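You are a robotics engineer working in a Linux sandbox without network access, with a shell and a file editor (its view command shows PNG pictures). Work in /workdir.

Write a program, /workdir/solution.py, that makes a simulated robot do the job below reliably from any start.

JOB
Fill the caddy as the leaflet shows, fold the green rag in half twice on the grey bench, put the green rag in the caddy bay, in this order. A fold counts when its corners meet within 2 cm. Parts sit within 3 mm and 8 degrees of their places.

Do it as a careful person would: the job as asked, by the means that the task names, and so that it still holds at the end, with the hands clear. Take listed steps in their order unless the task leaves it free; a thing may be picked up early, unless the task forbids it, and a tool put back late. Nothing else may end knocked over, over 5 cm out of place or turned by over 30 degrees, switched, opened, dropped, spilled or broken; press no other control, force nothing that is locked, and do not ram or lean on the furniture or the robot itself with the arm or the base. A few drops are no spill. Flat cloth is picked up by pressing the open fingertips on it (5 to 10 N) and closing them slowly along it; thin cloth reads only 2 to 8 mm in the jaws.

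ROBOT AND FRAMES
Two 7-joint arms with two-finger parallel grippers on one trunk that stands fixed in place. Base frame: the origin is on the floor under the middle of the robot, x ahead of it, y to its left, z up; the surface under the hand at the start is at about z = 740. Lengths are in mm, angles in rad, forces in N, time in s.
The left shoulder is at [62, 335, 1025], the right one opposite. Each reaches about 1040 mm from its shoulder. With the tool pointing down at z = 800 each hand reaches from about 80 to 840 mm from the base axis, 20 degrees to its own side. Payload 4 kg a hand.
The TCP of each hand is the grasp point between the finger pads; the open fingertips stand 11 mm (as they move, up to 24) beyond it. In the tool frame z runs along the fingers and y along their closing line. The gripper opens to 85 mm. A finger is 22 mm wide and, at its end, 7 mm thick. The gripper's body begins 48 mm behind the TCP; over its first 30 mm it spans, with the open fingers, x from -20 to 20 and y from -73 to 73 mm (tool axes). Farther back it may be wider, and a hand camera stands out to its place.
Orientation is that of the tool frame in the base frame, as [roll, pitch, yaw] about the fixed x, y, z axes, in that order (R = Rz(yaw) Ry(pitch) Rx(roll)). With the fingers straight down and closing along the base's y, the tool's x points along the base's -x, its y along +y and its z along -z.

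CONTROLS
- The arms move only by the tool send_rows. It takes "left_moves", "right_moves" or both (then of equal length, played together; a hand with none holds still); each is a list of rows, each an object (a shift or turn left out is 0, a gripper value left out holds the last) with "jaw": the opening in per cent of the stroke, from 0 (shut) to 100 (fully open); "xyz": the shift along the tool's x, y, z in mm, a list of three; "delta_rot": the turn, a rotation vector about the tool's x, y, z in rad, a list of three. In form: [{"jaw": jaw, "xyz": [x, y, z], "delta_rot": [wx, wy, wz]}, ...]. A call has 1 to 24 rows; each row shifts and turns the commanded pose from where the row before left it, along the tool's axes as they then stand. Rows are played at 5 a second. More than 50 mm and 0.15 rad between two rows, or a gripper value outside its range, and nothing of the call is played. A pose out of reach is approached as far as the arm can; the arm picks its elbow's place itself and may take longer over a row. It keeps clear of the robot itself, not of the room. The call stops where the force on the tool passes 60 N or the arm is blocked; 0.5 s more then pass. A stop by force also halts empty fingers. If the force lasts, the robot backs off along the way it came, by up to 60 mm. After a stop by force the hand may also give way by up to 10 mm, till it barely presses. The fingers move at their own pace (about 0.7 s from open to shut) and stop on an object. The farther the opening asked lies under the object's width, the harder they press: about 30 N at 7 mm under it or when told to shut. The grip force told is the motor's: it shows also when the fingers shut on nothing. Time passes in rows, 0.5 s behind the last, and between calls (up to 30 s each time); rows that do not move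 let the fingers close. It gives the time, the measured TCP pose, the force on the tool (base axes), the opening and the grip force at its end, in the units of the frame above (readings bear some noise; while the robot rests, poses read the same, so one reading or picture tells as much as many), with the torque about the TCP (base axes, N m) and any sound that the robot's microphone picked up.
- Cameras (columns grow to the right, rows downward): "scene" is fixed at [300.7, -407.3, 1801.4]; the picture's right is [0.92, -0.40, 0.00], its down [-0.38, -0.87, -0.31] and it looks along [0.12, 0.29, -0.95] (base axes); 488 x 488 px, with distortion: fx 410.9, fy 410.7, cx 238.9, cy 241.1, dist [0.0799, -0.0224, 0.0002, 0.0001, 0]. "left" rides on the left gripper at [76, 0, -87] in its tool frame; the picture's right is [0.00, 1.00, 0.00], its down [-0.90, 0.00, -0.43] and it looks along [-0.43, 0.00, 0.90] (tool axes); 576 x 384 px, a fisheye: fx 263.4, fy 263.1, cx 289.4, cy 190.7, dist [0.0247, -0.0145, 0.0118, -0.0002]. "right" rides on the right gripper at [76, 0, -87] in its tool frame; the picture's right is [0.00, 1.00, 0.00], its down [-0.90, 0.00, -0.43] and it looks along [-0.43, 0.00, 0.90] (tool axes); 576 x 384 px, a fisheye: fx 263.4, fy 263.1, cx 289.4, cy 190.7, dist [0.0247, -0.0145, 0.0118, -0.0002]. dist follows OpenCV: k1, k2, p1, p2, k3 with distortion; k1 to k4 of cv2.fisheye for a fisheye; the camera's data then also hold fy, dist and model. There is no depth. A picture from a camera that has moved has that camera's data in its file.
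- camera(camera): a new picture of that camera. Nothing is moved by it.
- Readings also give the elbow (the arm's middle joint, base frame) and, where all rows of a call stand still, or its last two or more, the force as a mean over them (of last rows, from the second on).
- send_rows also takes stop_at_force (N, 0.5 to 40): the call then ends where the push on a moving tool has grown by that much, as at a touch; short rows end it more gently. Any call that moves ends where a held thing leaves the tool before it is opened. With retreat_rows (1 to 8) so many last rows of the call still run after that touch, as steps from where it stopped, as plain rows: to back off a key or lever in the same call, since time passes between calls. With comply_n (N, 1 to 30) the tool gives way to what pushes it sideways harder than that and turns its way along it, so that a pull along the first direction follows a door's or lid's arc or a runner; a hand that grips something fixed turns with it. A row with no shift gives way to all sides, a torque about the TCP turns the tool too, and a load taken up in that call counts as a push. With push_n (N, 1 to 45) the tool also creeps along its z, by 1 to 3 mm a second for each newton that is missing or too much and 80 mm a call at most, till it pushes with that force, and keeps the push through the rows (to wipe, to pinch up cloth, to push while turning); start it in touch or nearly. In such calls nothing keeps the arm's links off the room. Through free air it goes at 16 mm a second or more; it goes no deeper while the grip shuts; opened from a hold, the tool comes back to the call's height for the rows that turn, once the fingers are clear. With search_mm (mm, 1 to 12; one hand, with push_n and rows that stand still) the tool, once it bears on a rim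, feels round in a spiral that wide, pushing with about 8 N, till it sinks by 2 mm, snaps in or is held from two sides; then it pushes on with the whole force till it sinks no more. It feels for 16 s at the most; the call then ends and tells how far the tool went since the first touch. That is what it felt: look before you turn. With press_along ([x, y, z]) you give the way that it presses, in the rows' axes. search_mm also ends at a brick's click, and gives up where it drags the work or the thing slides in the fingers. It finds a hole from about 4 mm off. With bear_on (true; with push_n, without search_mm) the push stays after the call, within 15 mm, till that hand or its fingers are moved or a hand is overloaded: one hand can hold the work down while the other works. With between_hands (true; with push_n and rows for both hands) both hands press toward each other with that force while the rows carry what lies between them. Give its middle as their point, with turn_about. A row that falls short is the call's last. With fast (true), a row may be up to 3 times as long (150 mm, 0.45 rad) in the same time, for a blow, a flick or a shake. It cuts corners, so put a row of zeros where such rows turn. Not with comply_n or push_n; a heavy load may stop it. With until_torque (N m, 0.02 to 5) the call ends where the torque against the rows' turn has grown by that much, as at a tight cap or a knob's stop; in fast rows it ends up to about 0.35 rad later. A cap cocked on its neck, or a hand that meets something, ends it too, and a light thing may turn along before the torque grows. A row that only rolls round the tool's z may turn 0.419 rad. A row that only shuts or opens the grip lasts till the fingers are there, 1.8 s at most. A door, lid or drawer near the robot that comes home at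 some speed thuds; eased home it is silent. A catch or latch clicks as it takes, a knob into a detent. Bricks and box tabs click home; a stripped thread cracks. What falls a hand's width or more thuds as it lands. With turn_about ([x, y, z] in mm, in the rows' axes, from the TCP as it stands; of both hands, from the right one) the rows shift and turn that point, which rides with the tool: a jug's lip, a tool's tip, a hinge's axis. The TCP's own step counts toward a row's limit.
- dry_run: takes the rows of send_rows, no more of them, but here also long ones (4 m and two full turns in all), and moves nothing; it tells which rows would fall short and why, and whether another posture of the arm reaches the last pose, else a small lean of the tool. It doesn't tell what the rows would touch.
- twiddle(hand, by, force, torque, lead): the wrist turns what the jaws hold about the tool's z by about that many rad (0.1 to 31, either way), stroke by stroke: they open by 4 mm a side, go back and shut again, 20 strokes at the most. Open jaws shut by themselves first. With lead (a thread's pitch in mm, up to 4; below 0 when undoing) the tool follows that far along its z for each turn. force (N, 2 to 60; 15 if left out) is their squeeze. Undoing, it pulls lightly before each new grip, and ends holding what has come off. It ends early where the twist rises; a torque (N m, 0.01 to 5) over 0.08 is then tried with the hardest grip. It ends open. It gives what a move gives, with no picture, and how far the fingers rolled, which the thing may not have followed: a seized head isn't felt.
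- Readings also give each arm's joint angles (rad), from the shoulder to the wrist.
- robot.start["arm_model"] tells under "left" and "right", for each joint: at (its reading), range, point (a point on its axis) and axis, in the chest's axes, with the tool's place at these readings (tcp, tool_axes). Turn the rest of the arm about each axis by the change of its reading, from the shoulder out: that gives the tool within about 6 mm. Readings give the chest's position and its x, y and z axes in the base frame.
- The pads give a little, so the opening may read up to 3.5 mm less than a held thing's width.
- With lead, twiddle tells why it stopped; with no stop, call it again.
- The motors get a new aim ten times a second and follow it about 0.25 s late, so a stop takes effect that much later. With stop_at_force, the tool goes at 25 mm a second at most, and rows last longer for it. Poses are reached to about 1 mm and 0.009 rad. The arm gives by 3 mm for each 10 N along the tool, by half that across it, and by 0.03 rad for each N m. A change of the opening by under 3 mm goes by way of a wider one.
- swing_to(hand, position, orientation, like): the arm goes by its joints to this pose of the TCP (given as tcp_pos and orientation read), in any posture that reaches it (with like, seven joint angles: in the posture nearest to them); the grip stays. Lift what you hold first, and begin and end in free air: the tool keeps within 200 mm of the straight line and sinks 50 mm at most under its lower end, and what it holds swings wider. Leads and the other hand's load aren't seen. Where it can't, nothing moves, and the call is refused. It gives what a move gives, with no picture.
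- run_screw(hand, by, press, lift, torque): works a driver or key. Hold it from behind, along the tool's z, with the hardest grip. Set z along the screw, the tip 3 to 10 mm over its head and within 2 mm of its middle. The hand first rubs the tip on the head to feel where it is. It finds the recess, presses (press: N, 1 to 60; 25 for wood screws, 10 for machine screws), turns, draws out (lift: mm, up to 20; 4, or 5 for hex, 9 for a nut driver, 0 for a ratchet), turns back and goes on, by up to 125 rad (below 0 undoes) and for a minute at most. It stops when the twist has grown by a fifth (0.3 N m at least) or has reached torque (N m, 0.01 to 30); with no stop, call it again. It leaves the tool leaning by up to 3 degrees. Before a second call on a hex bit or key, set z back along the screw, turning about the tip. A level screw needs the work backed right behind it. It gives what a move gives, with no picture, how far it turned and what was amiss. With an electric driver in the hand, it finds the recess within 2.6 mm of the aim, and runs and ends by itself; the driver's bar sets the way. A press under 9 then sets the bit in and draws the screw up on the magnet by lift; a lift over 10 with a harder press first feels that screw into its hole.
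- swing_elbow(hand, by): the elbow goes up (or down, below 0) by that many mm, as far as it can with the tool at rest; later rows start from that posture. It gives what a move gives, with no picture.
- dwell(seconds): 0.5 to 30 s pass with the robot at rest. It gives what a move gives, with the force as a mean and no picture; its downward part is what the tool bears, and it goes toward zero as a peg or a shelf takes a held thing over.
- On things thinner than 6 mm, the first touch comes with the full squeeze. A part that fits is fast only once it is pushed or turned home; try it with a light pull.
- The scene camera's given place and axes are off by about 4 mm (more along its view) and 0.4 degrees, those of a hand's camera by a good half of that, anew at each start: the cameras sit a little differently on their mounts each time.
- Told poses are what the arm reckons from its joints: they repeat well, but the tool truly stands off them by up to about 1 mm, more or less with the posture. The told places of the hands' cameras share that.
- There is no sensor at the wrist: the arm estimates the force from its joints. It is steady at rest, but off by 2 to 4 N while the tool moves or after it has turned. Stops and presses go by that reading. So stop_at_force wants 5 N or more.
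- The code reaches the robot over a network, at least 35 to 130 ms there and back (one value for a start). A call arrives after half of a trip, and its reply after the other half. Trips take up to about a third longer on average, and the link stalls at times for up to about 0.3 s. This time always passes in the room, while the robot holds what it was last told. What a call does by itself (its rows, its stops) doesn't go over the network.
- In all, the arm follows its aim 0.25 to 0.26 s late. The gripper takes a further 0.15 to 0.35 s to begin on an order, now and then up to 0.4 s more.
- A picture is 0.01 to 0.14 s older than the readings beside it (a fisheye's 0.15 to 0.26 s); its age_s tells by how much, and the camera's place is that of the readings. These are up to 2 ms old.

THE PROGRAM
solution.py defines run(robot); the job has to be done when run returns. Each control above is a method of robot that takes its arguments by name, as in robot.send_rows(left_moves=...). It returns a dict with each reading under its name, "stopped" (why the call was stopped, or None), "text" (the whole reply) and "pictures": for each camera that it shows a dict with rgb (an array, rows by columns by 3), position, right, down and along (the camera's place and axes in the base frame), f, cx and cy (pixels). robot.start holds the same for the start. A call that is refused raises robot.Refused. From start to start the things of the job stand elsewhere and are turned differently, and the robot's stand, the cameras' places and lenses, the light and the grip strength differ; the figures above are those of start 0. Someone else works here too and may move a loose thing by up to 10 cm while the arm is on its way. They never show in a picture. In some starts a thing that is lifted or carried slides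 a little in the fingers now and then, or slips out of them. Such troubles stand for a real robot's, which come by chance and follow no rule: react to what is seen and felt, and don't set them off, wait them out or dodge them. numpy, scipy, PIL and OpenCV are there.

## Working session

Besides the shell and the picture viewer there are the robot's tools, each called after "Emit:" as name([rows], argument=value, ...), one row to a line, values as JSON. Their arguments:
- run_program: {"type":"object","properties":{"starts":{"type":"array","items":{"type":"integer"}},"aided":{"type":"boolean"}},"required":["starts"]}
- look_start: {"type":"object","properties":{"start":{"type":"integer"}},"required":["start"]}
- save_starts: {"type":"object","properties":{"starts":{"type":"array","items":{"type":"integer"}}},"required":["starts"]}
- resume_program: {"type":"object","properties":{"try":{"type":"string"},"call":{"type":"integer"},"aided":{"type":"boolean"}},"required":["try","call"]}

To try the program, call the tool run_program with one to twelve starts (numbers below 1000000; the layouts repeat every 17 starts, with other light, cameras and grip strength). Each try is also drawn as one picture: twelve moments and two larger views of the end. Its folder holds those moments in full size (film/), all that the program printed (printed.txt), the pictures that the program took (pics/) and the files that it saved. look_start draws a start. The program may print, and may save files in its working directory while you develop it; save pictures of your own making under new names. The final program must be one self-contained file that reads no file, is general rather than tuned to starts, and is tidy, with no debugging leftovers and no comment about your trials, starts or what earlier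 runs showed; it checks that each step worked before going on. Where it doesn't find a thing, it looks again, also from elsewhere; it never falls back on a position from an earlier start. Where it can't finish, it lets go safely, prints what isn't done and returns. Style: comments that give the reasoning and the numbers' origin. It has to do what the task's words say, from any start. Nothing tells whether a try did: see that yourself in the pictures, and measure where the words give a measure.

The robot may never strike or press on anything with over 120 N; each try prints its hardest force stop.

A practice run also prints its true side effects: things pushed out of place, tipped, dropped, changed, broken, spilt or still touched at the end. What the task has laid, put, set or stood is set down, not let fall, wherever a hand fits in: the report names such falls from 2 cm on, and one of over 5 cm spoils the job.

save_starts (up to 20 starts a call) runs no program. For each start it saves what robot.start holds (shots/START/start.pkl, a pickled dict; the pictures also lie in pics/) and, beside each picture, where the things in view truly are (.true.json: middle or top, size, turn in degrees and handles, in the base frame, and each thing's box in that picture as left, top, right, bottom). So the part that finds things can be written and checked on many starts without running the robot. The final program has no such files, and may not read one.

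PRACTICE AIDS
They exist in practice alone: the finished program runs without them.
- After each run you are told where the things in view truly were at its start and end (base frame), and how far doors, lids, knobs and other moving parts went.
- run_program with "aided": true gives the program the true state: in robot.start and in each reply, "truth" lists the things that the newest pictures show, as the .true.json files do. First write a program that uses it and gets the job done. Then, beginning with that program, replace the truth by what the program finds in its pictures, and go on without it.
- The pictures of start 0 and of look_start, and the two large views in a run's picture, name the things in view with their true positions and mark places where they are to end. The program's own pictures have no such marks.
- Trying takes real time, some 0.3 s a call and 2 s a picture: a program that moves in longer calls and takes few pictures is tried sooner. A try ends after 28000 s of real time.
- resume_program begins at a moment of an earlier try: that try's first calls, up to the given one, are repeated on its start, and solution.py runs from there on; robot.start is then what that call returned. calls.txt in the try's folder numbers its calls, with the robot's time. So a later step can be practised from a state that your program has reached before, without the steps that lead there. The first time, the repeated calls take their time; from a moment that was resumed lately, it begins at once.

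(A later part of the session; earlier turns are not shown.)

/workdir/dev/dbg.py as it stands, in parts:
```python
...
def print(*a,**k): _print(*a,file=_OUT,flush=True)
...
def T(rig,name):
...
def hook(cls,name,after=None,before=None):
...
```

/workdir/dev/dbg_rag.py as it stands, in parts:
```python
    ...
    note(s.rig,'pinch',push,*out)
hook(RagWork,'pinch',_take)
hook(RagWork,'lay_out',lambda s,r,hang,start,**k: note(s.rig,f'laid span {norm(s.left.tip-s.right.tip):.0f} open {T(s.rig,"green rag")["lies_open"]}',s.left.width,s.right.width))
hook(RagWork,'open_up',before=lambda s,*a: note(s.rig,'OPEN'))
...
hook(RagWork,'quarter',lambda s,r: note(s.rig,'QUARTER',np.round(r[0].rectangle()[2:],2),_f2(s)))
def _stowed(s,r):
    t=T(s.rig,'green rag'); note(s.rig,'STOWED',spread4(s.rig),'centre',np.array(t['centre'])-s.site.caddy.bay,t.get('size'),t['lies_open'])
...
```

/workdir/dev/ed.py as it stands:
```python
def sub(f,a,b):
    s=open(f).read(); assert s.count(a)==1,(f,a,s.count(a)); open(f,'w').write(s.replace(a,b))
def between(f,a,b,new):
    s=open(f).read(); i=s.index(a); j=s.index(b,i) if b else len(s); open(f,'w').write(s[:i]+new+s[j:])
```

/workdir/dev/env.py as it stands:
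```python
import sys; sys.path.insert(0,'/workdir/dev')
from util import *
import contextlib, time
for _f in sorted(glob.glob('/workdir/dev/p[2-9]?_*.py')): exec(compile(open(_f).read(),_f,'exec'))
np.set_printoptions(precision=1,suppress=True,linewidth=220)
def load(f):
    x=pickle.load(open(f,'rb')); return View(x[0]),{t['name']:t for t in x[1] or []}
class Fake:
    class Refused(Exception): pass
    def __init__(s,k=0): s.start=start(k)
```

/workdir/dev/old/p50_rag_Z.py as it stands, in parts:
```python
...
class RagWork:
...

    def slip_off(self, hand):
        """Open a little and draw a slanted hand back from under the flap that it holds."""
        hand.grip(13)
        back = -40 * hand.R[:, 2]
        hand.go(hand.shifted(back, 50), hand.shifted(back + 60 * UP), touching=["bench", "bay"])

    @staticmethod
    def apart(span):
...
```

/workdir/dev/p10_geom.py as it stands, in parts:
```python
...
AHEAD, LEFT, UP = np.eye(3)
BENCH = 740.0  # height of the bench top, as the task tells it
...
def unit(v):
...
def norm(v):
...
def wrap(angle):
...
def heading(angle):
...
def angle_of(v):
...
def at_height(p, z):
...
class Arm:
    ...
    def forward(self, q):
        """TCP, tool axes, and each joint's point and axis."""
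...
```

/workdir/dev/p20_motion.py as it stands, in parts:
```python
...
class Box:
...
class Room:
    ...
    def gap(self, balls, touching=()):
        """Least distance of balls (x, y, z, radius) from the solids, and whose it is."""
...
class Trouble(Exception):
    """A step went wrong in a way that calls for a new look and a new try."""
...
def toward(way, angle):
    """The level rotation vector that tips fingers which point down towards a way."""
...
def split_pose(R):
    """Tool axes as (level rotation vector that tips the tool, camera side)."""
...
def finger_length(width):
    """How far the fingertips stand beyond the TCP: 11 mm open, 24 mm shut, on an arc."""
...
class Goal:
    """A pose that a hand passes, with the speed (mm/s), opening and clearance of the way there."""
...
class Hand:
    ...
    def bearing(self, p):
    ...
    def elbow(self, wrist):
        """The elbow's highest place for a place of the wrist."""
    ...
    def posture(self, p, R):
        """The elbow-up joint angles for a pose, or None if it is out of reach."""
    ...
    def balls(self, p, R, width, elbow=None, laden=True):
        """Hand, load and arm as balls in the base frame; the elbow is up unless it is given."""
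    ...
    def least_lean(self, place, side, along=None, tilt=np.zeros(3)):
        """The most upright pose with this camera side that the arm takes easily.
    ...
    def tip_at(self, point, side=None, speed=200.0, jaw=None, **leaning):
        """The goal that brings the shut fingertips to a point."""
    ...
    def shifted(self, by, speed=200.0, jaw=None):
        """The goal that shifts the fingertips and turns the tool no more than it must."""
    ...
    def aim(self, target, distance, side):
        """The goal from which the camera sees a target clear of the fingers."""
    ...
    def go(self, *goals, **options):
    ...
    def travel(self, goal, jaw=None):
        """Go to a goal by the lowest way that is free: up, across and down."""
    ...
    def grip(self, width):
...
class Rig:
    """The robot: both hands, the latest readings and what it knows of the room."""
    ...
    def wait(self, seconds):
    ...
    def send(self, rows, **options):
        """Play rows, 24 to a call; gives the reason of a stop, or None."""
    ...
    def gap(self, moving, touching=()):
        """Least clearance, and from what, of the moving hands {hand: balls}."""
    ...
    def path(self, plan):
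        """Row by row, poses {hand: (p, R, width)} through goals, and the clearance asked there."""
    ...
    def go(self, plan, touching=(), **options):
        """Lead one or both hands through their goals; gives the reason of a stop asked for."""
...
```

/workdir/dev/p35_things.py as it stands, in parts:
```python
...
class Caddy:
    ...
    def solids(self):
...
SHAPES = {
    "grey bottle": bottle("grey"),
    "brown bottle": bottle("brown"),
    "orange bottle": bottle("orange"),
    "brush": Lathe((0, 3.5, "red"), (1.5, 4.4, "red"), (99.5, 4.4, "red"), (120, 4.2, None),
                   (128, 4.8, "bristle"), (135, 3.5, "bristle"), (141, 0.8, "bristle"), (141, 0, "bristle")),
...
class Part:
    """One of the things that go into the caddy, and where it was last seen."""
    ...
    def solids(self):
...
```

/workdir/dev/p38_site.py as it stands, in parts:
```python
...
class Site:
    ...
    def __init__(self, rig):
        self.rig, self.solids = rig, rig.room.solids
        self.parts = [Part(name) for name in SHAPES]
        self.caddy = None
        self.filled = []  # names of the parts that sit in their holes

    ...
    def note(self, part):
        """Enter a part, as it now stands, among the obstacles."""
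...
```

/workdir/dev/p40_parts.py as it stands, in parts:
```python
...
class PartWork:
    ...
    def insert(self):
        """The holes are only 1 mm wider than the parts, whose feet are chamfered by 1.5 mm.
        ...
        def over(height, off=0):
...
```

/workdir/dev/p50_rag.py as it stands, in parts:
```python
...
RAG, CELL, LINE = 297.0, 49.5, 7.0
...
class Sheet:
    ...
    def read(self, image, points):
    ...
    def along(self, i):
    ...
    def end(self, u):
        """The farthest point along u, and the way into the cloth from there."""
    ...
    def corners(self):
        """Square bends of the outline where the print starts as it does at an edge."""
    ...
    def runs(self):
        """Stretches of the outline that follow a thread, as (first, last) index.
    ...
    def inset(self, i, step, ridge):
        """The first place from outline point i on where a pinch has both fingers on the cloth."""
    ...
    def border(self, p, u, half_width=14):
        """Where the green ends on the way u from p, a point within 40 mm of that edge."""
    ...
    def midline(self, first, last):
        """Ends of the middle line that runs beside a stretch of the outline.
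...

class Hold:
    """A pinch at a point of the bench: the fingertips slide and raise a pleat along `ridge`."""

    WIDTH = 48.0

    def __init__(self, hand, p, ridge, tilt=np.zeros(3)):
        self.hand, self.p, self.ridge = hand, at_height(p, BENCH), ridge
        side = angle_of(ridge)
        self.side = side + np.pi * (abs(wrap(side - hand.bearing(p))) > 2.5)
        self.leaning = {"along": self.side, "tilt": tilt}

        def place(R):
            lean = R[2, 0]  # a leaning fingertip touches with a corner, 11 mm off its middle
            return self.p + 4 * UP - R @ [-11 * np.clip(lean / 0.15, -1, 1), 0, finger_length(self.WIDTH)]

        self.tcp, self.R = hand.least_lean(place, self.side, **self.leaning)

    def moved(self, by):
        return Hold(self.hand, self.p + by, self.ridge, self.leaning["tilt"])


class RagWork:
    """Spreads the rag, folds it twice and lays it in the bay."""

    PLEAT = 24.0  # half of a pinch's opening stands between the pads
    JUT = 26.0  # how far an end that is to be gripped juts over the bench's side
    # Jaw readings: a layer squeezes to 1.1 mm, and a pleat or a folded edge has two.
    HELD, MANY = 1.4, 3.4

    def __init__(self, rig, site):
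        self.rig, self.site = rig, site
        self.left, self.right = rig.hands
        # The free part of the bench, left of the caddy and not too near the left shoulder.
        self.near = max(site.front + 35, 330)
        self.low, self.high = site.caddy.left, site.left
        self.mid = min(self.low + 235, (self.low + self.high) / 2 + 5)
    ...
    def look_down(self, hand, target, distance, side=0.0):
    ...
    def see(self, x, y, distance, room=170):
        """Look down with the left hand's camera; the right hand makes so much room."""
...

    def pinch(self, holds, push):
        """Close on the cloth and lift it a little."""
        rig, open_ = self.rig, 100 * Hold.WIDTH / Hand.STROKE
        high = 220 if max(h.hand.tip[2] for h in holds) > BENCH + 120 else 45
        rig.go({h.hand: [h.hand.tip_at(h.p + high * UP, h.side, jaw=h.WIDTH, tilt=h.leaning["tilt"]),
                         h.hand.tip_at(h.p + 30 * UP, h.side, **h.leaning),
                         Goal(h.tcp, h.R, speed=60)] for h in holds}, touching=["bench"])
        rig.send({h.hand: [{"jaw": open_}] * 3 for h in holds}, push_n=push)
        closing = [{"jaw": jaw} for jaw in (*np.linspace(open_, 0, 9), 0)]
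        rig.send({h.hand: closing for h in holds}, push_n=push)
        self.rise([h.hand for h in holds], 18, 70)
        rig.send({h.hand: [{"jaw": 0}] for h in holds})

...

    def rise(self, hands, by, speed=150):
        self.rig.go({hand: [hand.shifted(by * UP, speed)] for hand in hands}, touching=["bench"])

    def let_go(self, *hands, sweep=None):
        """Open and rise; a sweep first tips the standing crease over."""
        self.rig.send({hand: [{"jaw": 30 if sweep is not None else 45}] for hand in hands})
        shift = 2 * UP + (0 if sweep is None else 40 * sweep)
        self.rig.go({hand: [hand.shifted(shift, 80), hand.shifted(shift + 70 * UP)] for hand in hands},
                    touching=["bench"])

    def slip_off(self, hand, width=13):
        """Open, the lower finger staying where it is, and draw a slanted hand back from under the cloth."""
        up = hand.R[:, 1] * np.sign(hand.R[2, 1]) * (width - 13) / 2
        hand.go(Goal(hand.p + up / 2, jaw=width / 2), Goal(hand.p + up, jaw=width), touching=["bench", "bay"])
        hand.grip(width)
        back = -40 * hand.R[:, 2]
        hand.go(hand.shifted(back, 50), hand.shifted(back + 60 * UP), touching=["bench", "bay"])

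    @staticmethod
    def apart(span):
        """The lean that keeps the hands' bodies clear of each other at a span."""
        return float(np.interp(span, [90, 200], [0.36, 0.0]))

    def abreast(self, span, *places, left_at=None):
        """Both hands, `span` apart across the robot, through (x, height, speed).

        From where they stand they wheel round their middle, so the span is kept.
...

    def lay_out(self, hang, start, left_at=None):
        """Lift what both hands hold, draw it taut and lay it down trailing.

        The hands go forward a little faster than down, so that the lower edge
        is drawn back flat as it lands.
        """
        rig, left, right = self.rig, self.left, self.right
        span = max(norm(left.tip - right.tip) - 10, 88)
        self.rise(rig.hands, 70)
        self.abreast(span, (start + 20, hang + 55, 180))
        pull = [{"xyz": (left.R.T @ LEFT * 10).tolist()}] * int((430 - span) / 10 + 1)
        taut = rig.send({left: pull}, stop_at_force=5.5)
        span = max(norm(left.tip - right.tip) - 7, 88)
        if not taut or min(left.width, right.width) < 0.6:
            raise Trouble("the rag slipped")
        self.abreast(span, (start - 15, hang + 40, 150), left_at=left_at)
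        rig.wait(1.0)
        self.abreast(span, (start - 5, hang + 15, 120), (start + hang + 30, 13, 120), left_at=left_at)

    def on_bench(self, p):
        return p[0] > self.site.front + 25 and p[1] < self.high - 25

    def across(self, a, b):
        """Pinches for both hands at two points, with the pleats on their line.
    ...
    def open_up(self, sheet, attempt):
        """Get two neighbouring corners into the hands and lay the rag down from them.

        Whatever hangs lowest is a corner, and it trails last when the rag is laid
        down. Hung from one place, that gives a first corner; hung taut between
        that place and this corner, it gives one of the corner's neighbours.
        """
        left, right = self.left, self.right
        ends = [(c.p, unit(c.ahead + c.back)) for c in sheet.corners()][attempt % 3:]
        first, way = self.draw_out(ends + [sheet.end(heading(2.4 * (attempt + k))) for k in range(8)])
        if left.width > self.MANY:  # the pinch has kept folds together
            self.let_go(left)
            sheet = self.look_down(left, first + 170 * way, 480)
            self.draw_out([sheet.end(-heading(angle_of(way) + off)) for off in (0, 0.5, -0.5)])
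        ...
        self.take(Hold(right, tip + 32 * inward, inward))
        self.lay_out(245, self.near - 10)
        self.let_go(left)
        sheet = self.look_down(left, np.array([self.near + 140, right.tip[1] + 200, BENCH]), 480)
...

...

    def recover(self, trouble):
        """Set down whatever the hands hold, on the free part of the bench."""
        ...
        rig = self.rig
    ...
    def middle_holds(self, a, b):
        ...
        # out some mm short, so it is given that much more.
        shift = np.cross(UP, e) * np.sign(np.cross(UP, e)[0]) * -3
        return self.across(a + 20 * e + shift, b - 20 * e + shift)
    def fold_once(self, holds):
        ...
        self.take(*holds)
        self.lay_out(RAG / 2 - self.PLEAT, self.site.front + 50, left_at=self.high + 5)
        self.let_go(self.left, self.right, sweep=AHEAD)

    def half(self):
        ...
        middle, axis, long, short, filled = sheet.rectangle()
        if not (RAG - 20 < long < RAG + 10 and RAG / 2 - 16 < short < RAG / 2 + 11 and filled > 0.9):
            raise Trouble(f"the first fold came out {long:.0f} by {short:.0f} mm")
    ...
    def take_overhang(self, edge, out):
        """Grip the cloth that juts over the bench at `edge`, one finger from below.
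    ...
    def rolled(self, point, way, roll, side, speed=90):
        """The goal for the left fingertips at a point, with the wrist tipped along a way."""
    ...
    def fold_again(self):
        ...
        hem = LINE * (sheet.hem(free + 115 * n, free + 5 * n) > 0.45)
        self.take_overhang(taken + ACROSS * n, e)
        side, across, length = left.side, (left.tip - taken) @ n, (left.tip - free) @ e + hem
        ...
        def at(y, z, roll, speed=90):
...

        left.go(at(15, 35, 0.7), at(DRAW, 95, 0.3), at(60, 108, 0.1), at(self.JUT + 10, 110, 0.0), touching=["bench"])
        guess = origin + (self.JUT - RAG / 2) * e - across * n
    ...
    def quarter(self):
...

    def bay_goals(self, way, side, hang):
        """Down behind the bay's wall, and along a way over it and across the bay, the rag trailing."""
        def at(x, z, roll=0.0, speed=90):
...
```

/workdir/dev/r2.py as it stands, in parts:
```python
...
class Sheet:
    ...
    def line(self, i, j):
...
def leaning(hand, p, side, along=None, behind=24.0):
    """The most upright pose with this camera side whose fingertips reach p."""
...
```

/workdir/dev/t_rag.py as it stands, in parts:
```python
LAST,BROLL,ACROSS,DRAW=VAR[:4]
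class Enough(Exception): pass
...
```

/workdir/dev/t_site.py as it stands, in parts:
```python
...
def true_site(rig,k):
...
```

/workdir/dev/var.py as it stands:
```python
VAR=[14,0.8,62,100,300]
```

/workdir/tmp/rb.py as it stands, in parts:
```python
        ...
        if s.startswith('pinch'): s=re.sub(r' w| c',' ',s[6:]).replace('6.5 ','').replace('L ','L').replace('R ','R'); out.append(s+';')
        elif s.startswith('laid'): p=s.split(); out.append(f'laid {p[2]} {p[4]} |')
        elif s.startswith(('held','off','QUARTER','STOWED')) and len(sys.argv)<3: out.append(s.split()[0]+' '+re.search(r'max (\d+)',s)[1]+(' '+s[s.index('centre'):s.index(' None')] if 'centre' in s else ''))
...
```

```bash
cd /workdir/dev; cp p50_rag.py old/p50_rag_v4.py; cat > ../tmp/e.py <<'E'
import sys; sys.path.insert(0,'/workdir/dev')
from ed import *
f='/workdir/dev/p50_rag.py'
between(f,'class Hold:','class RagWork:','''class Hold:
    """A grip on cloth at a point of the bench; what is gripped stands along `ridge`.

    In a pinch both fingertips slide and raise a pleat. In a scoop, the finger on
    the side `scoop` starts on the bench, rides over the lowest layer's edge and
    turns the next one up against the other finger.
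    """

    def __init__(self, hand, p, ridge, tilt=np.zeros(3), scoop=None):
        self.hand, self.p, self.ridge, self.scoop = hand, at_height(p, BENCH), ridge, scoop
        self.width = 48.0 if scoop is None else 40.0
        side = angle_of(ridge)
        self.side = side + np.pi * (abs(wrap(side - hand.bearing(p))) > 2.5)
        self.leaning = {"along": self.side, "tilt": tilt if scoop is None else tilt + toward(-scoop, 0.17)}

        def place(R):  # a leaning fingertip touches with a corner, 11 mm off its middle
            touch = R @ [-11 * np.clip(R[2, 0] / 0.15, -1, 1), 0, finger_length(self.width)]
            return self.p + (4 if scoop is None else 7) * UP - touch

        self.tcp, self.R = hand.least_lean(place, self.side, **self.leaning)

    def closing(self):
        rows = [{"jaw": 100 * w / Hand.STROKE} for w in (*np.linspace(self.width, 0, 9), 0)]
        if self.scoop is not None:  # the hand follows, a row late as the fingers are
            for row in rows[2:]:
                row["xyz"] = (self.R.T @ -self.scoop * self.width / 16).tolist()
        return rows


''')
between(f,'    def pinch(self','    def rise(','''    def close_on(self, holds, push):
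        """Close on the cloth and lift it a little."""
        rig = self.rig
        high = 220 if max(h.hand.tip[2] for h in holds) > BENCH + 120 else 45
        rig.go({h.hand: [h.hand.tip_at(h.p + high * UP, h.side, jaw=h.width, tilt=h.leaning["tilt"]),
                         h.hand.tip_at(h.p + 30 * UP, h.side, **h.leaning),
                         Goal(h.tcp, h.R, speed=60)] for h in holds}, touching=["bench"])
        rig.send({h.hand: h.closing()[:1] * 3 for h in holds}, push_n=push)
        rig.send({h.hand: h.closing() for h in holds}, push_n=push)
        self.rise([h.hand for h in holds], 18, 70)
        rig.send({h.hand: [{"jaw": 0}] for h in holds})

    def take(self, *holds):
        """Pinch till every hand has the cloth; a miss is tried again with more push."""
        self.close_on(holds, 6.5)
        for hold, push in itertools.product(holds, (8, 9.5)):
            if hold.hand.width < self.HELD:
                hold.hand.grip(hold.width)
                self.close_on([hold], push)
        if min(hold.hand.width for hold in holds) < self.HELD:
            raise Trouble("the fingers missed the cloth")

    def peel(self, hand, edge, inward, ridge, tilt=np.zeros(3)):
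        """Take a single layer at an edge, where a pinch would often take two."""
        self.close_on([Hold(hand, edge + 8 * inward, ridge, tilt, scoop=-inward)], 6)
        if hand.width < self.LAYER:  # there was only one
            hand.grip(48)
            self.take(Hold(hand, edge + 32 * inward, ridge, tilt))

''')
sub(f,'    HELD, MANY = 1.4, 3.4','    LAYER, HELD, MANY = 0.8, 1.4, 3.4')
between(f,'    def let_go(','    def slip_off(','''    def let_go(self, *hands, sweep=np.zeros(3), width=32):
        """Open and rise; a sweep first tips a standing crease over."""
        self.rig.send({hand: [{"jaw": 100 * width / Hand.STROKE}] for hand in hands})
        shift = sweep + 2 * UP
        self.rig.go({hand: [hand.shifted(shift, 80), hand.shifted(shift + 70 * UP)] for hand in hands},
                    touching=["bench", "bay"])

''')
between(f,'    def slip_off(','    @staticmethod','''    def slip_off(self, hand):
        """Open a little and draw a slanted hand back from under the cloth."""
        hand.grip(13)
        back = -40 * hand.R[:, 2]
        hand.go(hand.shifted(back, 50), hand.shifted(back + 60 * UP), touching=["bench"])

''')
between(f,'    def lay_out(','    def on_bench(','''    def lay_out(self, hang, start, end, left_at=None):
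        """Lift what both hands hold, draw it taut and lay it down trailing, from x = start to end.

        The hands go on a little faster than down, so that the lower edge is
        drawn flat as it lands.
        """
        rig, left, right, way = self.rig, self.left, self.right, np.sign(end - start)
        span = max(norm(left.tip - right.tip) - 10, 88)
        self.rise(rig.hands, 70)
        self.abreast(span, (start + 25 * way, hang + 55, 180))
        pull = [{"xyz": (left.R.T @ LEFT * 10).tolist()}] * int((430 - span) / 10 + 1)
        taut = rig.send({left: pull}, stop_at_force=5.5)
        span = max(norm(left.tip - right.tip) - 7, 88)
        if not taut or min(left.width, right.width) < 0.6:
            raise Trouble("the rag slipped")
        self.abreast(span, (start - 10 * way, hang + 40, 150), left_at=left_at)
        rig.wait(1.0)
        self.abreast(span, (start, hang + 15, 120), (end, 13, 120), left_at=left_at)

''')
between(f,'''        self.lay_out(245, self.near - 10)
        self.let_go(left)''','    def recover(','''        self.lay_out(245, self.near - 15, self.near + 270)
        self.let_go(left)
        sheet = self.look_down(left, np.array([self.near + 140, right.tip[1] + 200, BENCH]), 480)
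        tip, inward = sheet.end(-AHEAD)
        reach = norm((tip - right.tip)[:2])
        if sheet.area < 0.65 * RAG ** 2 and reach > 150:
            edge = unit((tip - right.tip) * [1, 1, 0])
            ridge = heading(min(angle_of(edge) % (2 * np.pi), 2.1))  # the wrist turns no farther
            self.peel(left, tip - 22 * edge, np.cross(ridge, UP), ridge, toward(-ridge, 0.3 * (reach < 215)))
            self.lay_out(255, self.near - 15, self.near + 280)
        self.let_go(*[hand for hand in self.rig.hands if hand.width < 20])

    def edge_holds(self, sheet, way):
        """Pinches at both ends of the longest straight edge that faces ahead (1) or back (-1)."""
        for first, last in sorted(sheet.runs(), key=lambda run: run[0] - run[1]):
            e = unit(sheet.along(last) - sheet.along(first))
            a, b = sheet.inset(first, 1, e), sheet.inset(last, -1, e)
            if way * e[1] > 0.7 and last - first > 85 and a is not None and b is not None:
                with contextlib.suppress(Blocked):
                    return self.across(a, b)
        return None

    def spread(self, tries=0):
        """Work the rag flat; gives the holds on its middle line.

        Once it is open, so many `tries` are spent on hanging it from the edge
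        that has trailed. It is laid down towards that edge's side: else the
        strip outside the pinches would come to lie folded back.
        """
        trailed = -1
        for attempt in range(20):
            try:
                sheet = self.see(self.near + 155, self.mid, 510)
                for run in sheet.runs():
                    ends = sheet.midline(*run)
                    if ends:
                        with contextlib.suppress(Blocked):
                            return self.middle_holds(*ends)
                tries -= 1
                for way in (trailed, -1) * (tries >= 0):
                    holds = self.edge_holds(sheet, way)
                    if holds:
                        self.take(*holds)
                        self.lay_out(245, self.near + 170 - 150 * way, self.near + 170 + 150 * way)
                        self.let_go(self.left, self.right)
                        trailed = -way
                        break
                else:
                    self.open_up(sheet, attempt)
                    tries, trailed = 3, -1
            except Trouble as trouble:
                self.recover(trouble)
        raise Trouble("the rag could not be spread")

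''')
sub(f,"np.sign(np.cross(UP, e)[0]) * -3","np.sign(np.cross(UP, e)[0]) * SHIFT")
sub(f,'''self.site.front + 50, left_at=self.high + 5)
        self.let_go(self.left, self.right, sweep=AHEAD)''','''self.site.front + 35, self.site.front + 205, self.high + 5)
        self.let_go(self.left, self.right, sweep=40 * AHEAD, width=26)''')
sub(f,"RAG / 2 + 11 and filled > 0.9","RAG / 2 + 11 and filled > 0.87")
sub(f,"taken + ACROSS * n","taken + 62 * n")
sub(f,"at(DRAW, 95, 0.3)","at(100, 95, 0.3)")
between(f,'    def bay_goals(',None,'''    def bay_goals(self, hang):
        """The way down behind the bay's wall, over it and across the bay, the rag trailing.

        Away from the robot the wrist has room to tip a little, which lays the crease flatter.
        """
        caddy = self.site.caddy
        ways = sorted((heading(caddy.yaw + k * np.pi / 2) for k in (1, -1)), key=lambda u: -u @ heading(0.4))
        stops = [(-125, hang + 45, 0), (-125, hang + 12, 0), (-85, hang + 5, 0), (-40, hang - 22, 0.3),
                 (15, 48, 1), (hang - RAG / 4 - 14, 15, 1)]
        for way, flip, roll in itertools.product(ways, (-1, 1), (BROLL, 0.15, 0.0)):
            with contextlib.suppress(Blocked):
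                side = angle_of(way) + flip * np.pi / 2
                goals = [self.rolled(caddy.bay + x * way + z * UP, way, share * roll, side) for x, z, share in stops]
                if min(self.rig.gap({self.left: self.left.balls(goal.p, goal.R, 32, laden=False)}, ["bay"])[0]
                       for goal in goals) > 3:
                    return way, goals
        raise Trouble("the hand does not fit into the bay")

    def stow(self):
        """Take the folded rag by its last crease and lay it in the bay."""
        left = self.left
        sheet, middle, axis = self.quarter()
        out = min((axis, -axis, np.cross(UP, axis), np.cross(axis, UP)), key=lambda u: -u[1])
        self.take_overhang(sheet.border(middle + RAG / 4 * out, out, 40), out)
        hang = (left.tip - sheet.border(middle - RAG / 4 * out, -out, 40)) @ out
        left.go(self.rolled(left.tip + 55 * UP, out, 0.6, left.side), left.tip_at(left.tip + 300 * UP),
                touching=["bench"])
        way, goals = self.bay_goals(hang)
        left.load = np.array([(x, 0, Hand.SHUT + hang - 22, 22) for x in range(-60, 61, 30)], float)
        try:
            left.travel(goals[0])
        finally:
            left.load = np.empty((0, 4))
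        self.rig.wait(1.0)
        left.go(*goals[1:], touching=["bay"])
        self.let_go(left, sweep=36 * way + 22 * UP)
''')
f='/workdir/dev/p38_site.py'
sub(f,'''        self.parts = [Part(name) for name in SHAPES]
''','''        self.solids["trunk"] = [Box(np.zeros(3), [260, 460, 1130])]
        self.parts = [Part(name) for name in SHAPES]
''')
f='/workdir/dev/dbg_rag.py'
sub(f,"hook(RagWork,'pinch',_take)","hook(RagWork,'close_on',_take)")
sub(f,"lambda s,r,hang,start,**k:","lambda s,r,hang,start,end,*a,**k:")
sub(f,'''f'laid span {norm''','''f'laid{"<" if end<start else ">"} span {norm''')
sub(f,"def _stowed(","hook(RagWork,'bay_goals',lambda s,r,h: note(s.rig,'BAY',round(h),round(angle_of(r[0]),1),round(wrap(split_pose(r[1][-1].R)[1]-angle_of(r[0])),1),round(float(r[1][-1].R[:,2]@-r[0]),2),s.left.width,(corners(s.rig)-s.left.tip).round().astype(int).T.tolist()))\ndef _stowed(")
sub('/workdir/dev/t_rag.py',"LAST,BROLL,ACROSS,DRAW=VAR[:4]","LAST,BROLL,SHIFT=VAR[:3]")
sub('/workdir/dev/t_rag.py',"VAR[4]","VAR[3]")
sub('/workdir/tmp/rb.py',"f'laid {p[2]} {p[4]} |'","f'{p[0]} {p[2]} {p[4]} |'")
E
python3 ../tmp/e.py; export OMP_NUM_THREADS=1; cat > ../tmp/bay.py <<'E'
import sys; sys.path.insert(0,'/workdir/dev')
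from env import *
import env
exec(open('/workdir/dev/t_site.py').read())
env.BROLL=0.3
for k in range(17):
    rig=Rig(Fake(k)); site=true_site(rig,k); w=RagWork(rig,site); out=[]
    for h,g in ((rig.right,rig.right.tip_at(np.array([w.near+60,-520,1050]),0.6)),(rig.left,rig.left.tip_at(np.array([site.front+130,site.left+5,1040]),0.0))):
        q=h.posture(g.p,g.R); rig.readings.update({h.name+'_tcp_pos':g.p,h.name+'_orientation':Rotation.from_matrix(g.R).as_euler('xyz'),h.name+'_joint angles':q,h.name+'_elbow':h.arm.forward(q)[2][3],h.name+'_gripper_width':4})
    way,g=w.bay_goals(128); x=g[-1]
    try: rig.rows({rig.left:[Goal(at_height(g[0].p,1060),g[0].R)]+g},['bay']); ok='ok'
    except Blocked as e: ok=e
    print(k,site.caddy.bay[:2].astype(int),round(angle_of(way),2),round(wrap(split_pose(x.R)[1]-angle_of(way)),1),round(float(x.R[:,2]@-way),2),round(np.arccos(-x.R[2,2]),2),[round(np.arccos(-y.R[2,2]),2) for y in g[:3]],ok)
E
python3 ../tmp/bay.py
```

```text
Traceback (most recent call last):
  File "/workdir/dev/../tmp/bay.py", line 10, in <module>
    way,g=w.bay_goals(128); x=g[-1]
          ~~~~~~~~~~~^^^^^
  File "/workdir/dev/p50_rag.py", line 602, in bay_goals
    raise Trouble("the hand does not fit into the bay")
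env.Trouble: the hand does not fit into the bay
```

```bash
cd /workdir/dev; export OMP_NUM_THREADS=1; cat > ../tmp/e.py <<'E'
import sys; sys.path.insert(0,'/workdir/dev')
from env import *
import env
exec(open('/workdir/dev/t_site.py').read())
k=0
rig=Rig(Fake(k)); site=true_site(rig,k); w=RagWork(rig,site); hang=128
way=heading(site.caddy.yaw+np.pi/2); side=angle_of(way)-np.pi/2
for x,z,s in [(-125, hang + 45, 0), (-125, hang + 12, 0), (-85, hang + 5, 0), (-40, hang - 22, 0.3),(15, 48, 1), (hang - RAG / 4 - 14, 15, 1)]:
    g=w.rolled(site.caddy.bay + x * way + z * UP, way, s*.3, side); b=rig.left.balls(g.p,g.R,32)
    print(rig.room.gap(b,['bay']),rig.gap({rig.left:b},['bay']))
E
python3 ../tmp/e.py
```

```text
(-21.658127058491093, 'trunk') (-21.658127058491093, 'trunk')
(-25.984099149412415, 'trunk') (-25.984099149412415, 'trunk')
(-32.40618153843075, 'trunk') (-32.40618153843075, 'trunk')
(-34.589091893003285, 'trunk') (-34.589091893003285, 'trunk')
(-10.629891053025624, 'trunk') (-10.629891053025624, 'trunk')
(-6.528393236355534, 'trunk') (-6.528393236355534, 'trunk')
```

```bash
cd /workdir/dev; export OMP_NUM_THREADS=1; sed -i '/self.solids\["trunk"\]/d' p38_site.py; python3 ../tmp/bay.py
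```

```text
0 [ 486 -142] -0.09 -1.6 0.29 0.35 [np.float64(0.0), np.float64(0.0), np.float64(0.0)] ok
1 [572 -26] -0.31 -1.6 0.15 0.15 [np.float64(0.0), np.float64(0.0), np.float64(0.0)] ok
2 [537  88] 0.24 -1.6 0.3 0.3 [np.float64(0.0), np.float64(0.0), np.float64(0.0)] ok
3 [ 425 -157] 0.21 -1.6 0.3 0.3 [np.float64(0.0), np.float64(0.0), np.float64(0.0)] ok
4 [425  27] -0.19 -1.6 0.3 0.3 [np.float64(0.0), np.float64(0.0), np.float64(0.0)] ok
5 [ 507 -133] -0.21 -1.6 0.29 0.47 [np.float64(0.0), np.float64(0.0), np.float64(0.0)] ok
6 [ 543 -179] -0.12 -1.6 0.15 0.42 [np.float64(0.0), np.float64(0.0), np.float64(0.0)] ok
7 [ 520 -101] -0.28 -1.6 0.29 0.52 [np.float64(0.0), np.float64(0.0), np.float64(0.0)] ok
8 [550 -97] -0.42 -1.6 0.15 0.45 [np.float64(0.0), np.float64(0.0), np.float64(0.0)] ok
9 [480 -97] 0.1 -1.6 0.3 0.3 [np.float64(0.0), np.float64(0.0), np.float64(0.0)] ok
10 [ 480 -275] 0.19 -1.6 0.29 0.47 [np.float64(0.09), np.float64(0.06), np.float64(0.09)] ok
11 [ 525 -158] -0.16 -1.6 0.28 0.62 [np.float64(0.0), np.float64(0.0), np.float64(0.0)] ok
12 [508 -35] -0.31 -1.6 0.3 0.3 [np.float64(0.0), np.float64(0.0), np.float64(0.0)] ok
13 [363 -75] 0.37 -1.6 0.3 0.3 [np.float64(0.0), np.float64(0.0), np.float64(0.0)] ok
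14 [ 510 -256] -0.02 -1.6 0.28 0.67 [np.float64(0.0), np.float64(0.0), np.float64(0.03)] ok
15 [ 468 -127] 1.54 -1.6 0.3 0.3 [np.float64(0.18), np.float64(0.15), np.float64(0.0)] ok
16 [ 539 -220] -0.12 -1.6 0.14 0.53 [np.float64(0.0), np.float64(0.0), np.float64(0.0)] ok
```

```bash
cd /workdir/dev; export OMP_NUM_THREADS=1; cat > ../tmp/e.py <<'E'
import sys,json,glob; import numpy as np
np.set_printoptions(precision=1,suppress=True,linewidth=200)
E=[]
for f in glob.glob('/workdir/runs/0[345]*/log.jsonl'):
    for l in open(f):
        r=json.loads(l)
        if "robot's body" in l: print(f[14:26],r['n'],[ (k,v[:300]) for k,v in r.items() if isinstance(v,str) and 'body' in v],r['left_elbow'],r['left_tcp_pos'],r['left_orientation'],r['left_joint angles'])
        if 'left_elbow' in r: E.append((*r['left_elbow'],f[14:26],r['n']))
E.sort(key=lambda e:e[1]); print(len(E)); 
seen=set()
for e in E:
    if e[3] not in seen and len(seen)<10: seen.add(e[3]); print(e)
E
python3 ../tmp/e.py; cat > ../tmp/e2.py <<'E'
import sys; sys.path.insert(0,'/workdir/dev')
from env import *
import env
exec(open('/workdir/dev/t_site.py').read())
hang=128
for k in range(17):
    rig=Rig(Fake(k)); site=true_site(rig,k); w=RagWork(rig,site); out=[]
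    for way in sorted((heading(site.caddy.yaw + s * np.pi / 2) for s in (1, -1)), key=lambda u: -u @ heading(0.4)):
        side=angle_of(way)-np.pi/2
        for roll in (0,0.3,0.5):
            try:
                g=[w.rolled(site.caddy.bay + x * way + z * UP, way, s*roll, side) for x,z,s in [(-125, hang + 12, 0), (-40, hang - 22, 0.3), (hang - RAG / 4 - 14, 15, 1)]]
                e=rig.left.elbow(g[-1].p-309.5*g[-1].R[:,2])
                out.append('/'.join(f'{abs(x.R[2,0]):.2f}'[1:] for x in g)+f' e{e[0]:.0f},{e[1]:.0f}')
            except Blocked: out.append('-')
        out.append('|')
    print(k,site.caddy.bay[:2].astype(int),*out)
E
python3 ../tmp/e2.py
```

```text
051_start14/ 155 [('left hand out of reach, approached as far as the arm can', "row 3 (row 3: the arm would meet the robot's body; short by 10.0 mm and 0.0 rad)")] [16.9, -57.8, 1183.1] [427.8, -254.5, 801.6] [2.332, 0.012, 1.552] [1.7, 1.176, 0.789, 1.292, 0.131, 0.621, -3.06]
6755
(61.0, -79.2, 1123.0, '051_start10/', 143)
(-7.0, -73.0, 1127.0, '051_start14/', 153)
(222.9, -10.9, 1209.9, '038_start20/', 74)
(211.0, -8.2, 1225.0, '038_start22/', 74)
(233.8, -4.0, 1213.2, '041_start22/', 33)
(224.1, 1.0, 1229.9, '038_start24/', 74)
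(272.0, 4.9, 1189.0, '034_start15/', 12)
(242.2, 7.8, 1226.1, '046_start15/', 22)
(237.2, 12.0, 1234.9, '049_start15/', 22)
(246.2, 13.9, 1231.9, '038_start26/', 77)
0 [ 486 -142] .00/.00/.00 e323,64 .00/.00/.18 e384,90 .00/.00/.49 e427,143 | .27/.00/.00 e280,66 - - |
1 [572 -26] .00/.00/.00 e371,125 - - | - - - |
2 [537  88] .00/.00/.00 e354,200 .00/.00/.00 e409,213 .00/.00/.00 e444,221 | .00/.00/.00 e314,187 - .00/.00/.00 e253,134 |
3 [ 425 -157] .00/.00/.00 e290,61 .00/.00/.00 e346,71 .00/.00/.03 e381,82 | .00/.00/.18 e243,78 - .00/.29/.09 e162,24 |
4 [425  27] .00/.00/.00 e295,153 .00/.00/.00 e349,143 .00/.00/.00 e386,135 | .00/.00/.00 e255,157 - .00/.00/.14 e181,99 |
5 [ 507 -133] .00/.00/.00 e336,66 .00/.00/.35 e407,115 - | .41/.00/.00 e293,74 .41/.00/.00 e245,76 - |
6 [ 543 -179] .00/.00/.15 e359,70 .00/.03/.65 e432,152 - | .68/.21/.00 e311,48 .68/.09/.00 e259,49 - |
7 [ 520 -101] .00/.00/.00 e342,82 .00/.00/.40 e421,137 - | .49/.00/.00 e301,93 .49/.00/.00 e256,98 - |
8 [550 -97] .00/.00/.00 e357,82 - - | - - - |
9 [480 -97] .00/.00/.00 e321,93 .00/.00/.00 e378,98 .00/.00/.14 e412,127 | .00/.00/.00 e278,87 - .00/.00/.09 e200,64 |
10 [ 480 -275] .06/.12/.18 e315,27 .06/.15/.35 e365,66 .06/.18/.47 e397,91 | .38/.21/.27 e269,32 - .38/.35/.31 e187,3 |
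11 [ 525 -158] .00/.00/.00 e345,53 .00/.00/.51 e419,135 - | .56/.09/.00 e300,60 .56/.00/.00 e251,62 - |
12 [508 -35] .00/.00/.00 e335,119 .00/.00/.03 e390,106 - | .15/.00/.00 e295,130 .15/.00/.00 e253,135 - |
13 [363 -75] .00/.00/.00 e258,106 .00/.00/.00 e313,125 .00/.00/.00 e352,134 | - .00/.35/.09 e161,71 - |
14 [ 510 -256] .00/.09/.24 e340,44 .00/.15/.56 e400,99 - | .59/.30/.03 e294,6 .59/.21/.35 e250,52 - |
15 [ 468 -127] .15/.00/.00 e294,94 .15/.00/.00 e305,143 .15/.00/.00 e322,169 | .00/.00/.00 e290,51 .00/.00/.06 e279,-6 .00/.00/.36 e222,-42 |
16 [ 539 -220] .00/.06/.27 e361,68 .00/.15/.75 e434,146 - | .76/.32/.00 e309,24 .76/.21/.00 e256,27 - |
```

```bash
cd /workdir/dev; export OMP_NUM_THREADS=1; cat > ../tmp/e.py <<'E'
import sys; sys.path.insert(0,'/workdir/dev')
from ed import *
f='/workdir/dev/p50_rag.py'
between(f,'    def bay_goals(','    def stow(','''    def bay_goals(self, hang):
        """The way down behind the bay's wall, over it and across the bay, the rag trailing."""
        caddy = self.site.caddy
        ways = sorted((heading(caddy.yaw + k * np.pi / 2) for k in (1, -1)), key=lambda u: -u @ heading(0.4))
        stops = [(-125, hang + 45), (-125, hang + 12), (-85, hang + 5), (-40, hang - 22), (15, 48),
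                 (hang - RAG / 4 - 14, 15)]
        for way in ways:
            with contextlib.suppress(Blocked):
                side = angle_of(way) - np.pi / 2
                goals = [self.rolled(caddy.bay + x * way + z * UP, way, 0.0, side) for x, z in stops]
                if min(self.rig.gap({self.left: self.left.balls(goal.p, goal.R, 32, laden=False)}, ["bay"])[0]
                       for goal in goals) > 3:
                    return way, goals
        raise Trouble("the hand does not fit into the bay")

''')
E
python3 ../tmp/e.py; python3 ../tmp/bay.py | cut -c1-60; ./var.sh "[14,0,1,330]" p30_sight.py p35_things.py p38_site.py p50_rag.py dbg_rag.py t_site.py t_rag.py; python3 fake.py 5 051_start5/v001 051_start5/v003 051_start5/v004 051_start5/v005 051_start10/v008 051_start10/v009 051_start10/v010 051_start10/v011 | cut -c1-170
```

```text
0 [ 486 -142] -0.09 -1.6 -0.0 0.0 [np.float64(0.0), np.float
1 [572 -26] -0.31 -1.6 -0.0 0.0 [np.float64(0.0), np.float64
2 [537  88] 0.24 -1.6 -0.0 0.0 [np.float64(0.0), np.float64(
3 [ 425 -157] 0.21 -1.6 -0.0 0.0 [np.float64(0.0), np.float6
4 [425  27] -0.19 -1.6 -0.0 0.0 [np.float64(0.0), np.float64
5 [ 507 -133] -0.21 -1.6 -0.0 0.0 [np.float64(0.0), np.float
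6 [ 543 -179] -0.12 -1.6 -0.0 0.15 [np.float64(0.0), np.floa
7 [ 520 -101] -0.28 -1.6 -0.0 0.0 [np.float64(0.0), np.float
8 [550 -97] -0.42 -1.6 -0.0 0.0 [np.float64(0.0), np.float64
9 [480 -97] 0.1 -1.6 -0.0 0.0 [np.float64(0.0), np.float64(0
10 [ 480 -275] 0.19 -1.6 -0.0 0.18 [np.float64(0.09), np.flo
11 [ 525 -158] -0.16 -1.6 -0.0 0.0 [np.float64(0.0), np.floa
12 [508 -35] -0.31 -1.6 -0.0 0.0 [np.float64(0.0), np.float6
13 [363 -75] 0.37 -1.6 0.0 0.0 [np.float64(0.0), np.float64(
14 [ 510 -256] -0.02 -1.6 -0.0 0.24 [np.float64(0.0), np.flo
15 [ 468 -127] 1.54 -1.6 -0.0 0.0 [np.float64(0.18), np.floa
16 [ 539 -220] -0.12 -1.6 -0.0 0.27 [np.float64(0.0), np.flo
[5 v0 t=14] layout 5
[9 v1 t=17] OPEN
[14 v1 t=26] pinch 6.5 L w2.6 c3@40
[25 v2 t=48] pinch 6.5 R w2.6 c2@39
[31 v2 t=61] laid> span 277 open 0.41 2.6 2.6
rag: the left hand cannot reach [515. 195. 770.]
[43 v4 t=74] OPEN
[49 v4 t=85] pinch 6.5 L w2.6 c1@42
[60 v5 t=106] pinch 6.5 R w2.6 c2@39
rag: the rag slipped
[71 v6 t=122] OPEN
[76 v6 t=131] pinch 6.5 L w2.6 c0@119
[87 v7 t=152] pinch 6.5 R w2.6 c3@28
[93 v7 t=165] laid> span 268 open 0.31 2.6 2.6
rag: the left hand cannot reach [350. 402. 770.]
[105 v9 t=178] OPEN
[110 v9 t=187] pinch 6.5 L w2.6 c3@117
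[122 v10 t=210] pinch 6.5 R w2.6 c3@33
[128 v10 t=223] laid> span 264 open 0.27 2.6 2.6
rag: the left hand cannot reach [350. 402. 770.]
[140 v12 t=236] OPEN
[145 v12 t=245] pinch 6.5 L w2.6 c3@117
[157 v13 t=268] pinch 6.5 R w2.6 c3@33
[163 v13 t=282] laid> span 264 open 0.27 2.6 2.6
rag: the left hand cannot reach [350. 402. 770.]
[175 v15 t=294] OPEN
[180 v15 t=303] pinch 6.5 L w2.6 c3@166
[191 v16 t=324] pinch 6.5 R w2.6 c3@33
[197 v16 t=337] laid> span 264 open 0.27 2.6 2.6
rag: the left hand cannot reach [350. 402. 770.]
[204 v17 t=345] TIME
```

```bash
cd /workdir/dev; export OMP_NUM_THREADS=1; cat > ../tmp/e2.py <<'E'
import sys; sys.path.insert(0,'/workdir/dev')
from env import *
rig=Rig(Fake(0)); L=rig.left
for x in (330,380,430,500):
    out=[]
    for y in (100,200,300,400,470):
        o=''
        for a in (1.7,1.9,2.1,2.3,2.5):
            r=heading(a)
            try:
                h=Hold(L,np.array([x,y,740.]),r,scoop=-np.cross(r,UP))
                L.tip_at(h.p+220*UP,h.side,tilt=h.leaning['tilt']); L.tip_at(h.p+30*UP,h.side,**h.leaning)
                o+=('F' if abs(wrap(h.side-a))>1 else str(int(abs(h.R[2,0])*10)))
            except Blocked: o+='-'
        out.append(o)
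    print(x,*out)
E
python3 ../tmp/e2.py
```

```text
330 -FFFF --FFF ----F 67--- 346--
380 -FFFF --FFF 7---F 46--- 2257-
430 --FFF ---FF 5---F 237-- 123--
500 00FFF 00-FF 000-F 1000- 01000
```

```bash
cd /workdir/dev; export OMP_NUM_THREADS=1; cat > ../tmp/e.py <<'E'
import sys; sys.path.insert(0,'/workdir/dev')
from ed import *
f='/workdir/dev/p50_rag.py'
between(f,'''        self.lay_out(245, self.near - 15, self.near + 270)''','''        self.let_go(*[hand for''','''        self.lay_out(245, self.near + 305, self.near + 20)
        self.let_go(left)
        sheet = self.look_down(left, np.array([self.near + 170, right.tip[1] + 200, BENCH]), 480)
        tip = sheet.end(AHEAD)[0]
        edge = (tip - right.tip) * [1, 1, 0]
        if sheet.area < 0.65 * RAG ** 2 and norm(edge) > 160:
            ridge = heading(max(angle_of(edge), 0.3))
            self.peel(left, tip - 22 * unit(edge), np.cross(UP, ridge), ridge, toward(-ridge, self.apart(norm(edge) - 60)))
            self.lay_out(255, self.near - 15, self.near + 290)
''')
E
python3 ../tmp/e.py; cat > ../tmp/e2.py <<'E'
import sys; sys.path.insert(0,'/workdir/dev')
from env import *
exec(open('/workdir/dev/t_site.py').read())
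def put(rig,h,g,w=4):
    q=h.posture(g.p,g.R); rig.readings.update({h.name+'_tcp_pos':g.p,h.name+'_orientation':Rotation.from_matrix(g.R).as_euler('xyz'),h.name+'_joint angles':q,h.name+'_elbow':h.arm.forward(q)[2][3],h.name+'_gripper_width':w})
class Done(Exception): pass
for k in (1,2,3,4,8,10,13,15):
    rig=Rig(Fake(k)); site=true_site(rig,k); w=RagWork(rig,site); L,R=rig.hands; out=[]
    put(rig,R,R.tip_at(np.array([w.near+20,w.low+50,753]),np.pi/2))
    put(rig,L,L.aim(np.array([w.near+170,R.tip[1]+200,740]),480,0.0))
    def send(rows,**o): raise Done
    rig.send=send
    for d in (160,200,260,300):
        o=''
        for a in (-0.2,0.1,0.4,0.7,1.0,1.2):
            e=heading(a); tip=at_height(R.tip+d*e,740); ridge=heading(max(a,.3))
            try: w.peel(L,tip-22*e,np.cross(UP,ridge),ridge,toward(-ridge,w.apart(d-60)))
            except Done: o+='.'
            except Blocked as t: o+=str(t)[-3] if 'blocked' in str(t) else 'R'
        out.append(o)
    far=[]
    for x,z in ((330,300),(320,260),(290,13),(270,0)):
      try: g=R.tip_at(np.array([w.near+x,max(w.mid,w.low+180)-130,740+z]),np.pi/2,**({'along':np.pi/2} if z==0 else {})); far.append(round(np.arccos(-g.R[2,2]),2))
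      except Blocked: far.append(None)
    print(k,round(w.near),round(w.low),*out,*far)
E
python3 ../tmp/e2.py
```

```text
1 395 104 ...... ...... a..... a..... 0.66 0.6 0.36 0.51
2 395 214 ...... a..... ...... aa.... 0.78 0.72 0.48 0.75
3 330 -35 ...... ...... ...... a..... 0.3 0.21 0.0 0.0
4 330 149 ...... ...... ...... a..... 0.6 0.54 0.3 0.39
8 395 39 a..... a..... a..... a..... 0.54 0.48 0.24 0.3
10 330 -33 t..... e..... ...... a..... 0.27 0.21 0.0 0.0
13 330 59 ...... ...... l..... l..... 0.45 0.36 0.12 0.09
15 395 -19 a..... a..... a..... a..... 0.45 0.39 0.12 0.12
```

```bash
cd /workdir/dev; export OMP_NUM_THREADS=1; ./var.sh "[14,0,1,330]" p30_sight.py p35_things.py p38_site.py p50_rag.py dbg_rag.py t_site.py t_rag.py; python3 fake.py 5 051_start5/v001 051_start5/v003 051_start5/v004 051_start5/v005 051_start10/v008 051_start10/v009 051_start10/v010 051_start10/v011 | cut -c1-170 | head -20;  python3 fake.py 10 051_start10/v008 051_start10/v009 051_start10/v010 051_start10/v011 | cut -c1-170 | head -20
```

```text
[5 v0 t=14] layout 5
[9 v1 t=17] OPEN
[14 v1 t=26] pinch 6.5 L w2.6 c3@40
[25 v2 t=48] pinch 6.5 R w2.6 c2@39
[31 v2 t=61] laid< span 277 open 0.41 2.6 2.6
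[41 v3 t=76] pinch 6 L w2.6 c1@41
[47 v3 t=88] laid> span 367 open 0.44 2.6 2.6
[58 v4 t=106] pinch 6.5 L w2.6 c1@46 R w2.6 c0@46
[64 v4 t=120] laid< span 252 open 0.79 2.6 2.6
[70 v5 t=129] FOLD1 line at [145.7, 146.5] z [8, 5, 5, 3]
[75 v5 t=139] pinch 6.5 L w2.6 c0@83 R w2.6 c3@76
[81 v5 t=151] laid> span 244 open 0.87 2.6 2.6
[87 v6 t=162] HALF top-bottom [[-9, -5], [-7, -6]] z [-13, -1, 8, 1] [295.4 143.    0.9]
[94 v7 t=177] held 2.6 moved-fixed [-10, -165, -132] max 173 x [9, 1, -10, -1] y [87, 78, -85, -80] z [140, 132, 8, 1]
[96 v7 t=179] off moved-fixed [-10, -165, -132] max 173 x [9, 1, -10, -1] y [87, 78, -85, -80] z [140, 132, 8, 1]
[99 v8 t=182] QUARTER [154.8 146.2   0.9] moved-fixed [2, 6, -8] max 12 x [-1, -1, -2, 5] y [-4, -2, 1, 6] z [15, 3, 1, 1]
[103 v8 t=192] TROUBLE the hand does not fit into the bay
rag: the hand does not fit into the bay
[111 v9 t=203] OPEN
[116 v9 t=212] pinch 6.5 L w2.6 c3@117
[4 v0 t=13] layout 10
[8 v1 t=17] FOLD1 line at [145.7, 146.5] z [8, 5, 5, 3]
[13 v1 t=27] pinch 6.5 L w2.6 c0@83 R w2.6 c3@76
[19 v1 t=40] laid> span 244 open 0.87 2.6 2.6
[25 v2 t=51] HALF top-bottom [[-9, -5], [-7, -6]] z [-13, -1, 8, 1] [295.4 143.    0.9]
[32 v3 t=66] held 2.6 moved-fixed [-10, -165, -132] max 173 x [9, 1, -10, -1] y [87, 78, -85, -80] z [140, 132, 8, 1]
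[34 v3 t=68] off moved-fixed [-10, -165, -132] max 173 x [9, 1, -10, -1] y [87, 78, -85, -80] z [140, 132, 8, 1]
[37 v4 t=71] QUARTER [154.8 146.2   0.9] moved-fixed [2, 6, -8] max 12 x [-1, -1, -2, 5] y [-4, -2, 1, 6] z [15, 3, 1, 1]
[41 v4 t=83] BAY 123 0.2 -1.6 -0.0 2.6 [[-68, -68, -69, -62], [-130, -128, -125, -120], [-287, -299, -301, -301]]
[46 v4 t=94] STOWED max 12 x [-1, -1, -2, 5] y [-4, -2, 1, 6] z [15, 3, 1, 1] centre [-76.8 623.9  -1. ] None 0.27
[49 v5 t=98] END max 12 x [-1, -1, -2, 5] y [-4, -2, 1, 6] z [15, 3, 1, 1]
```

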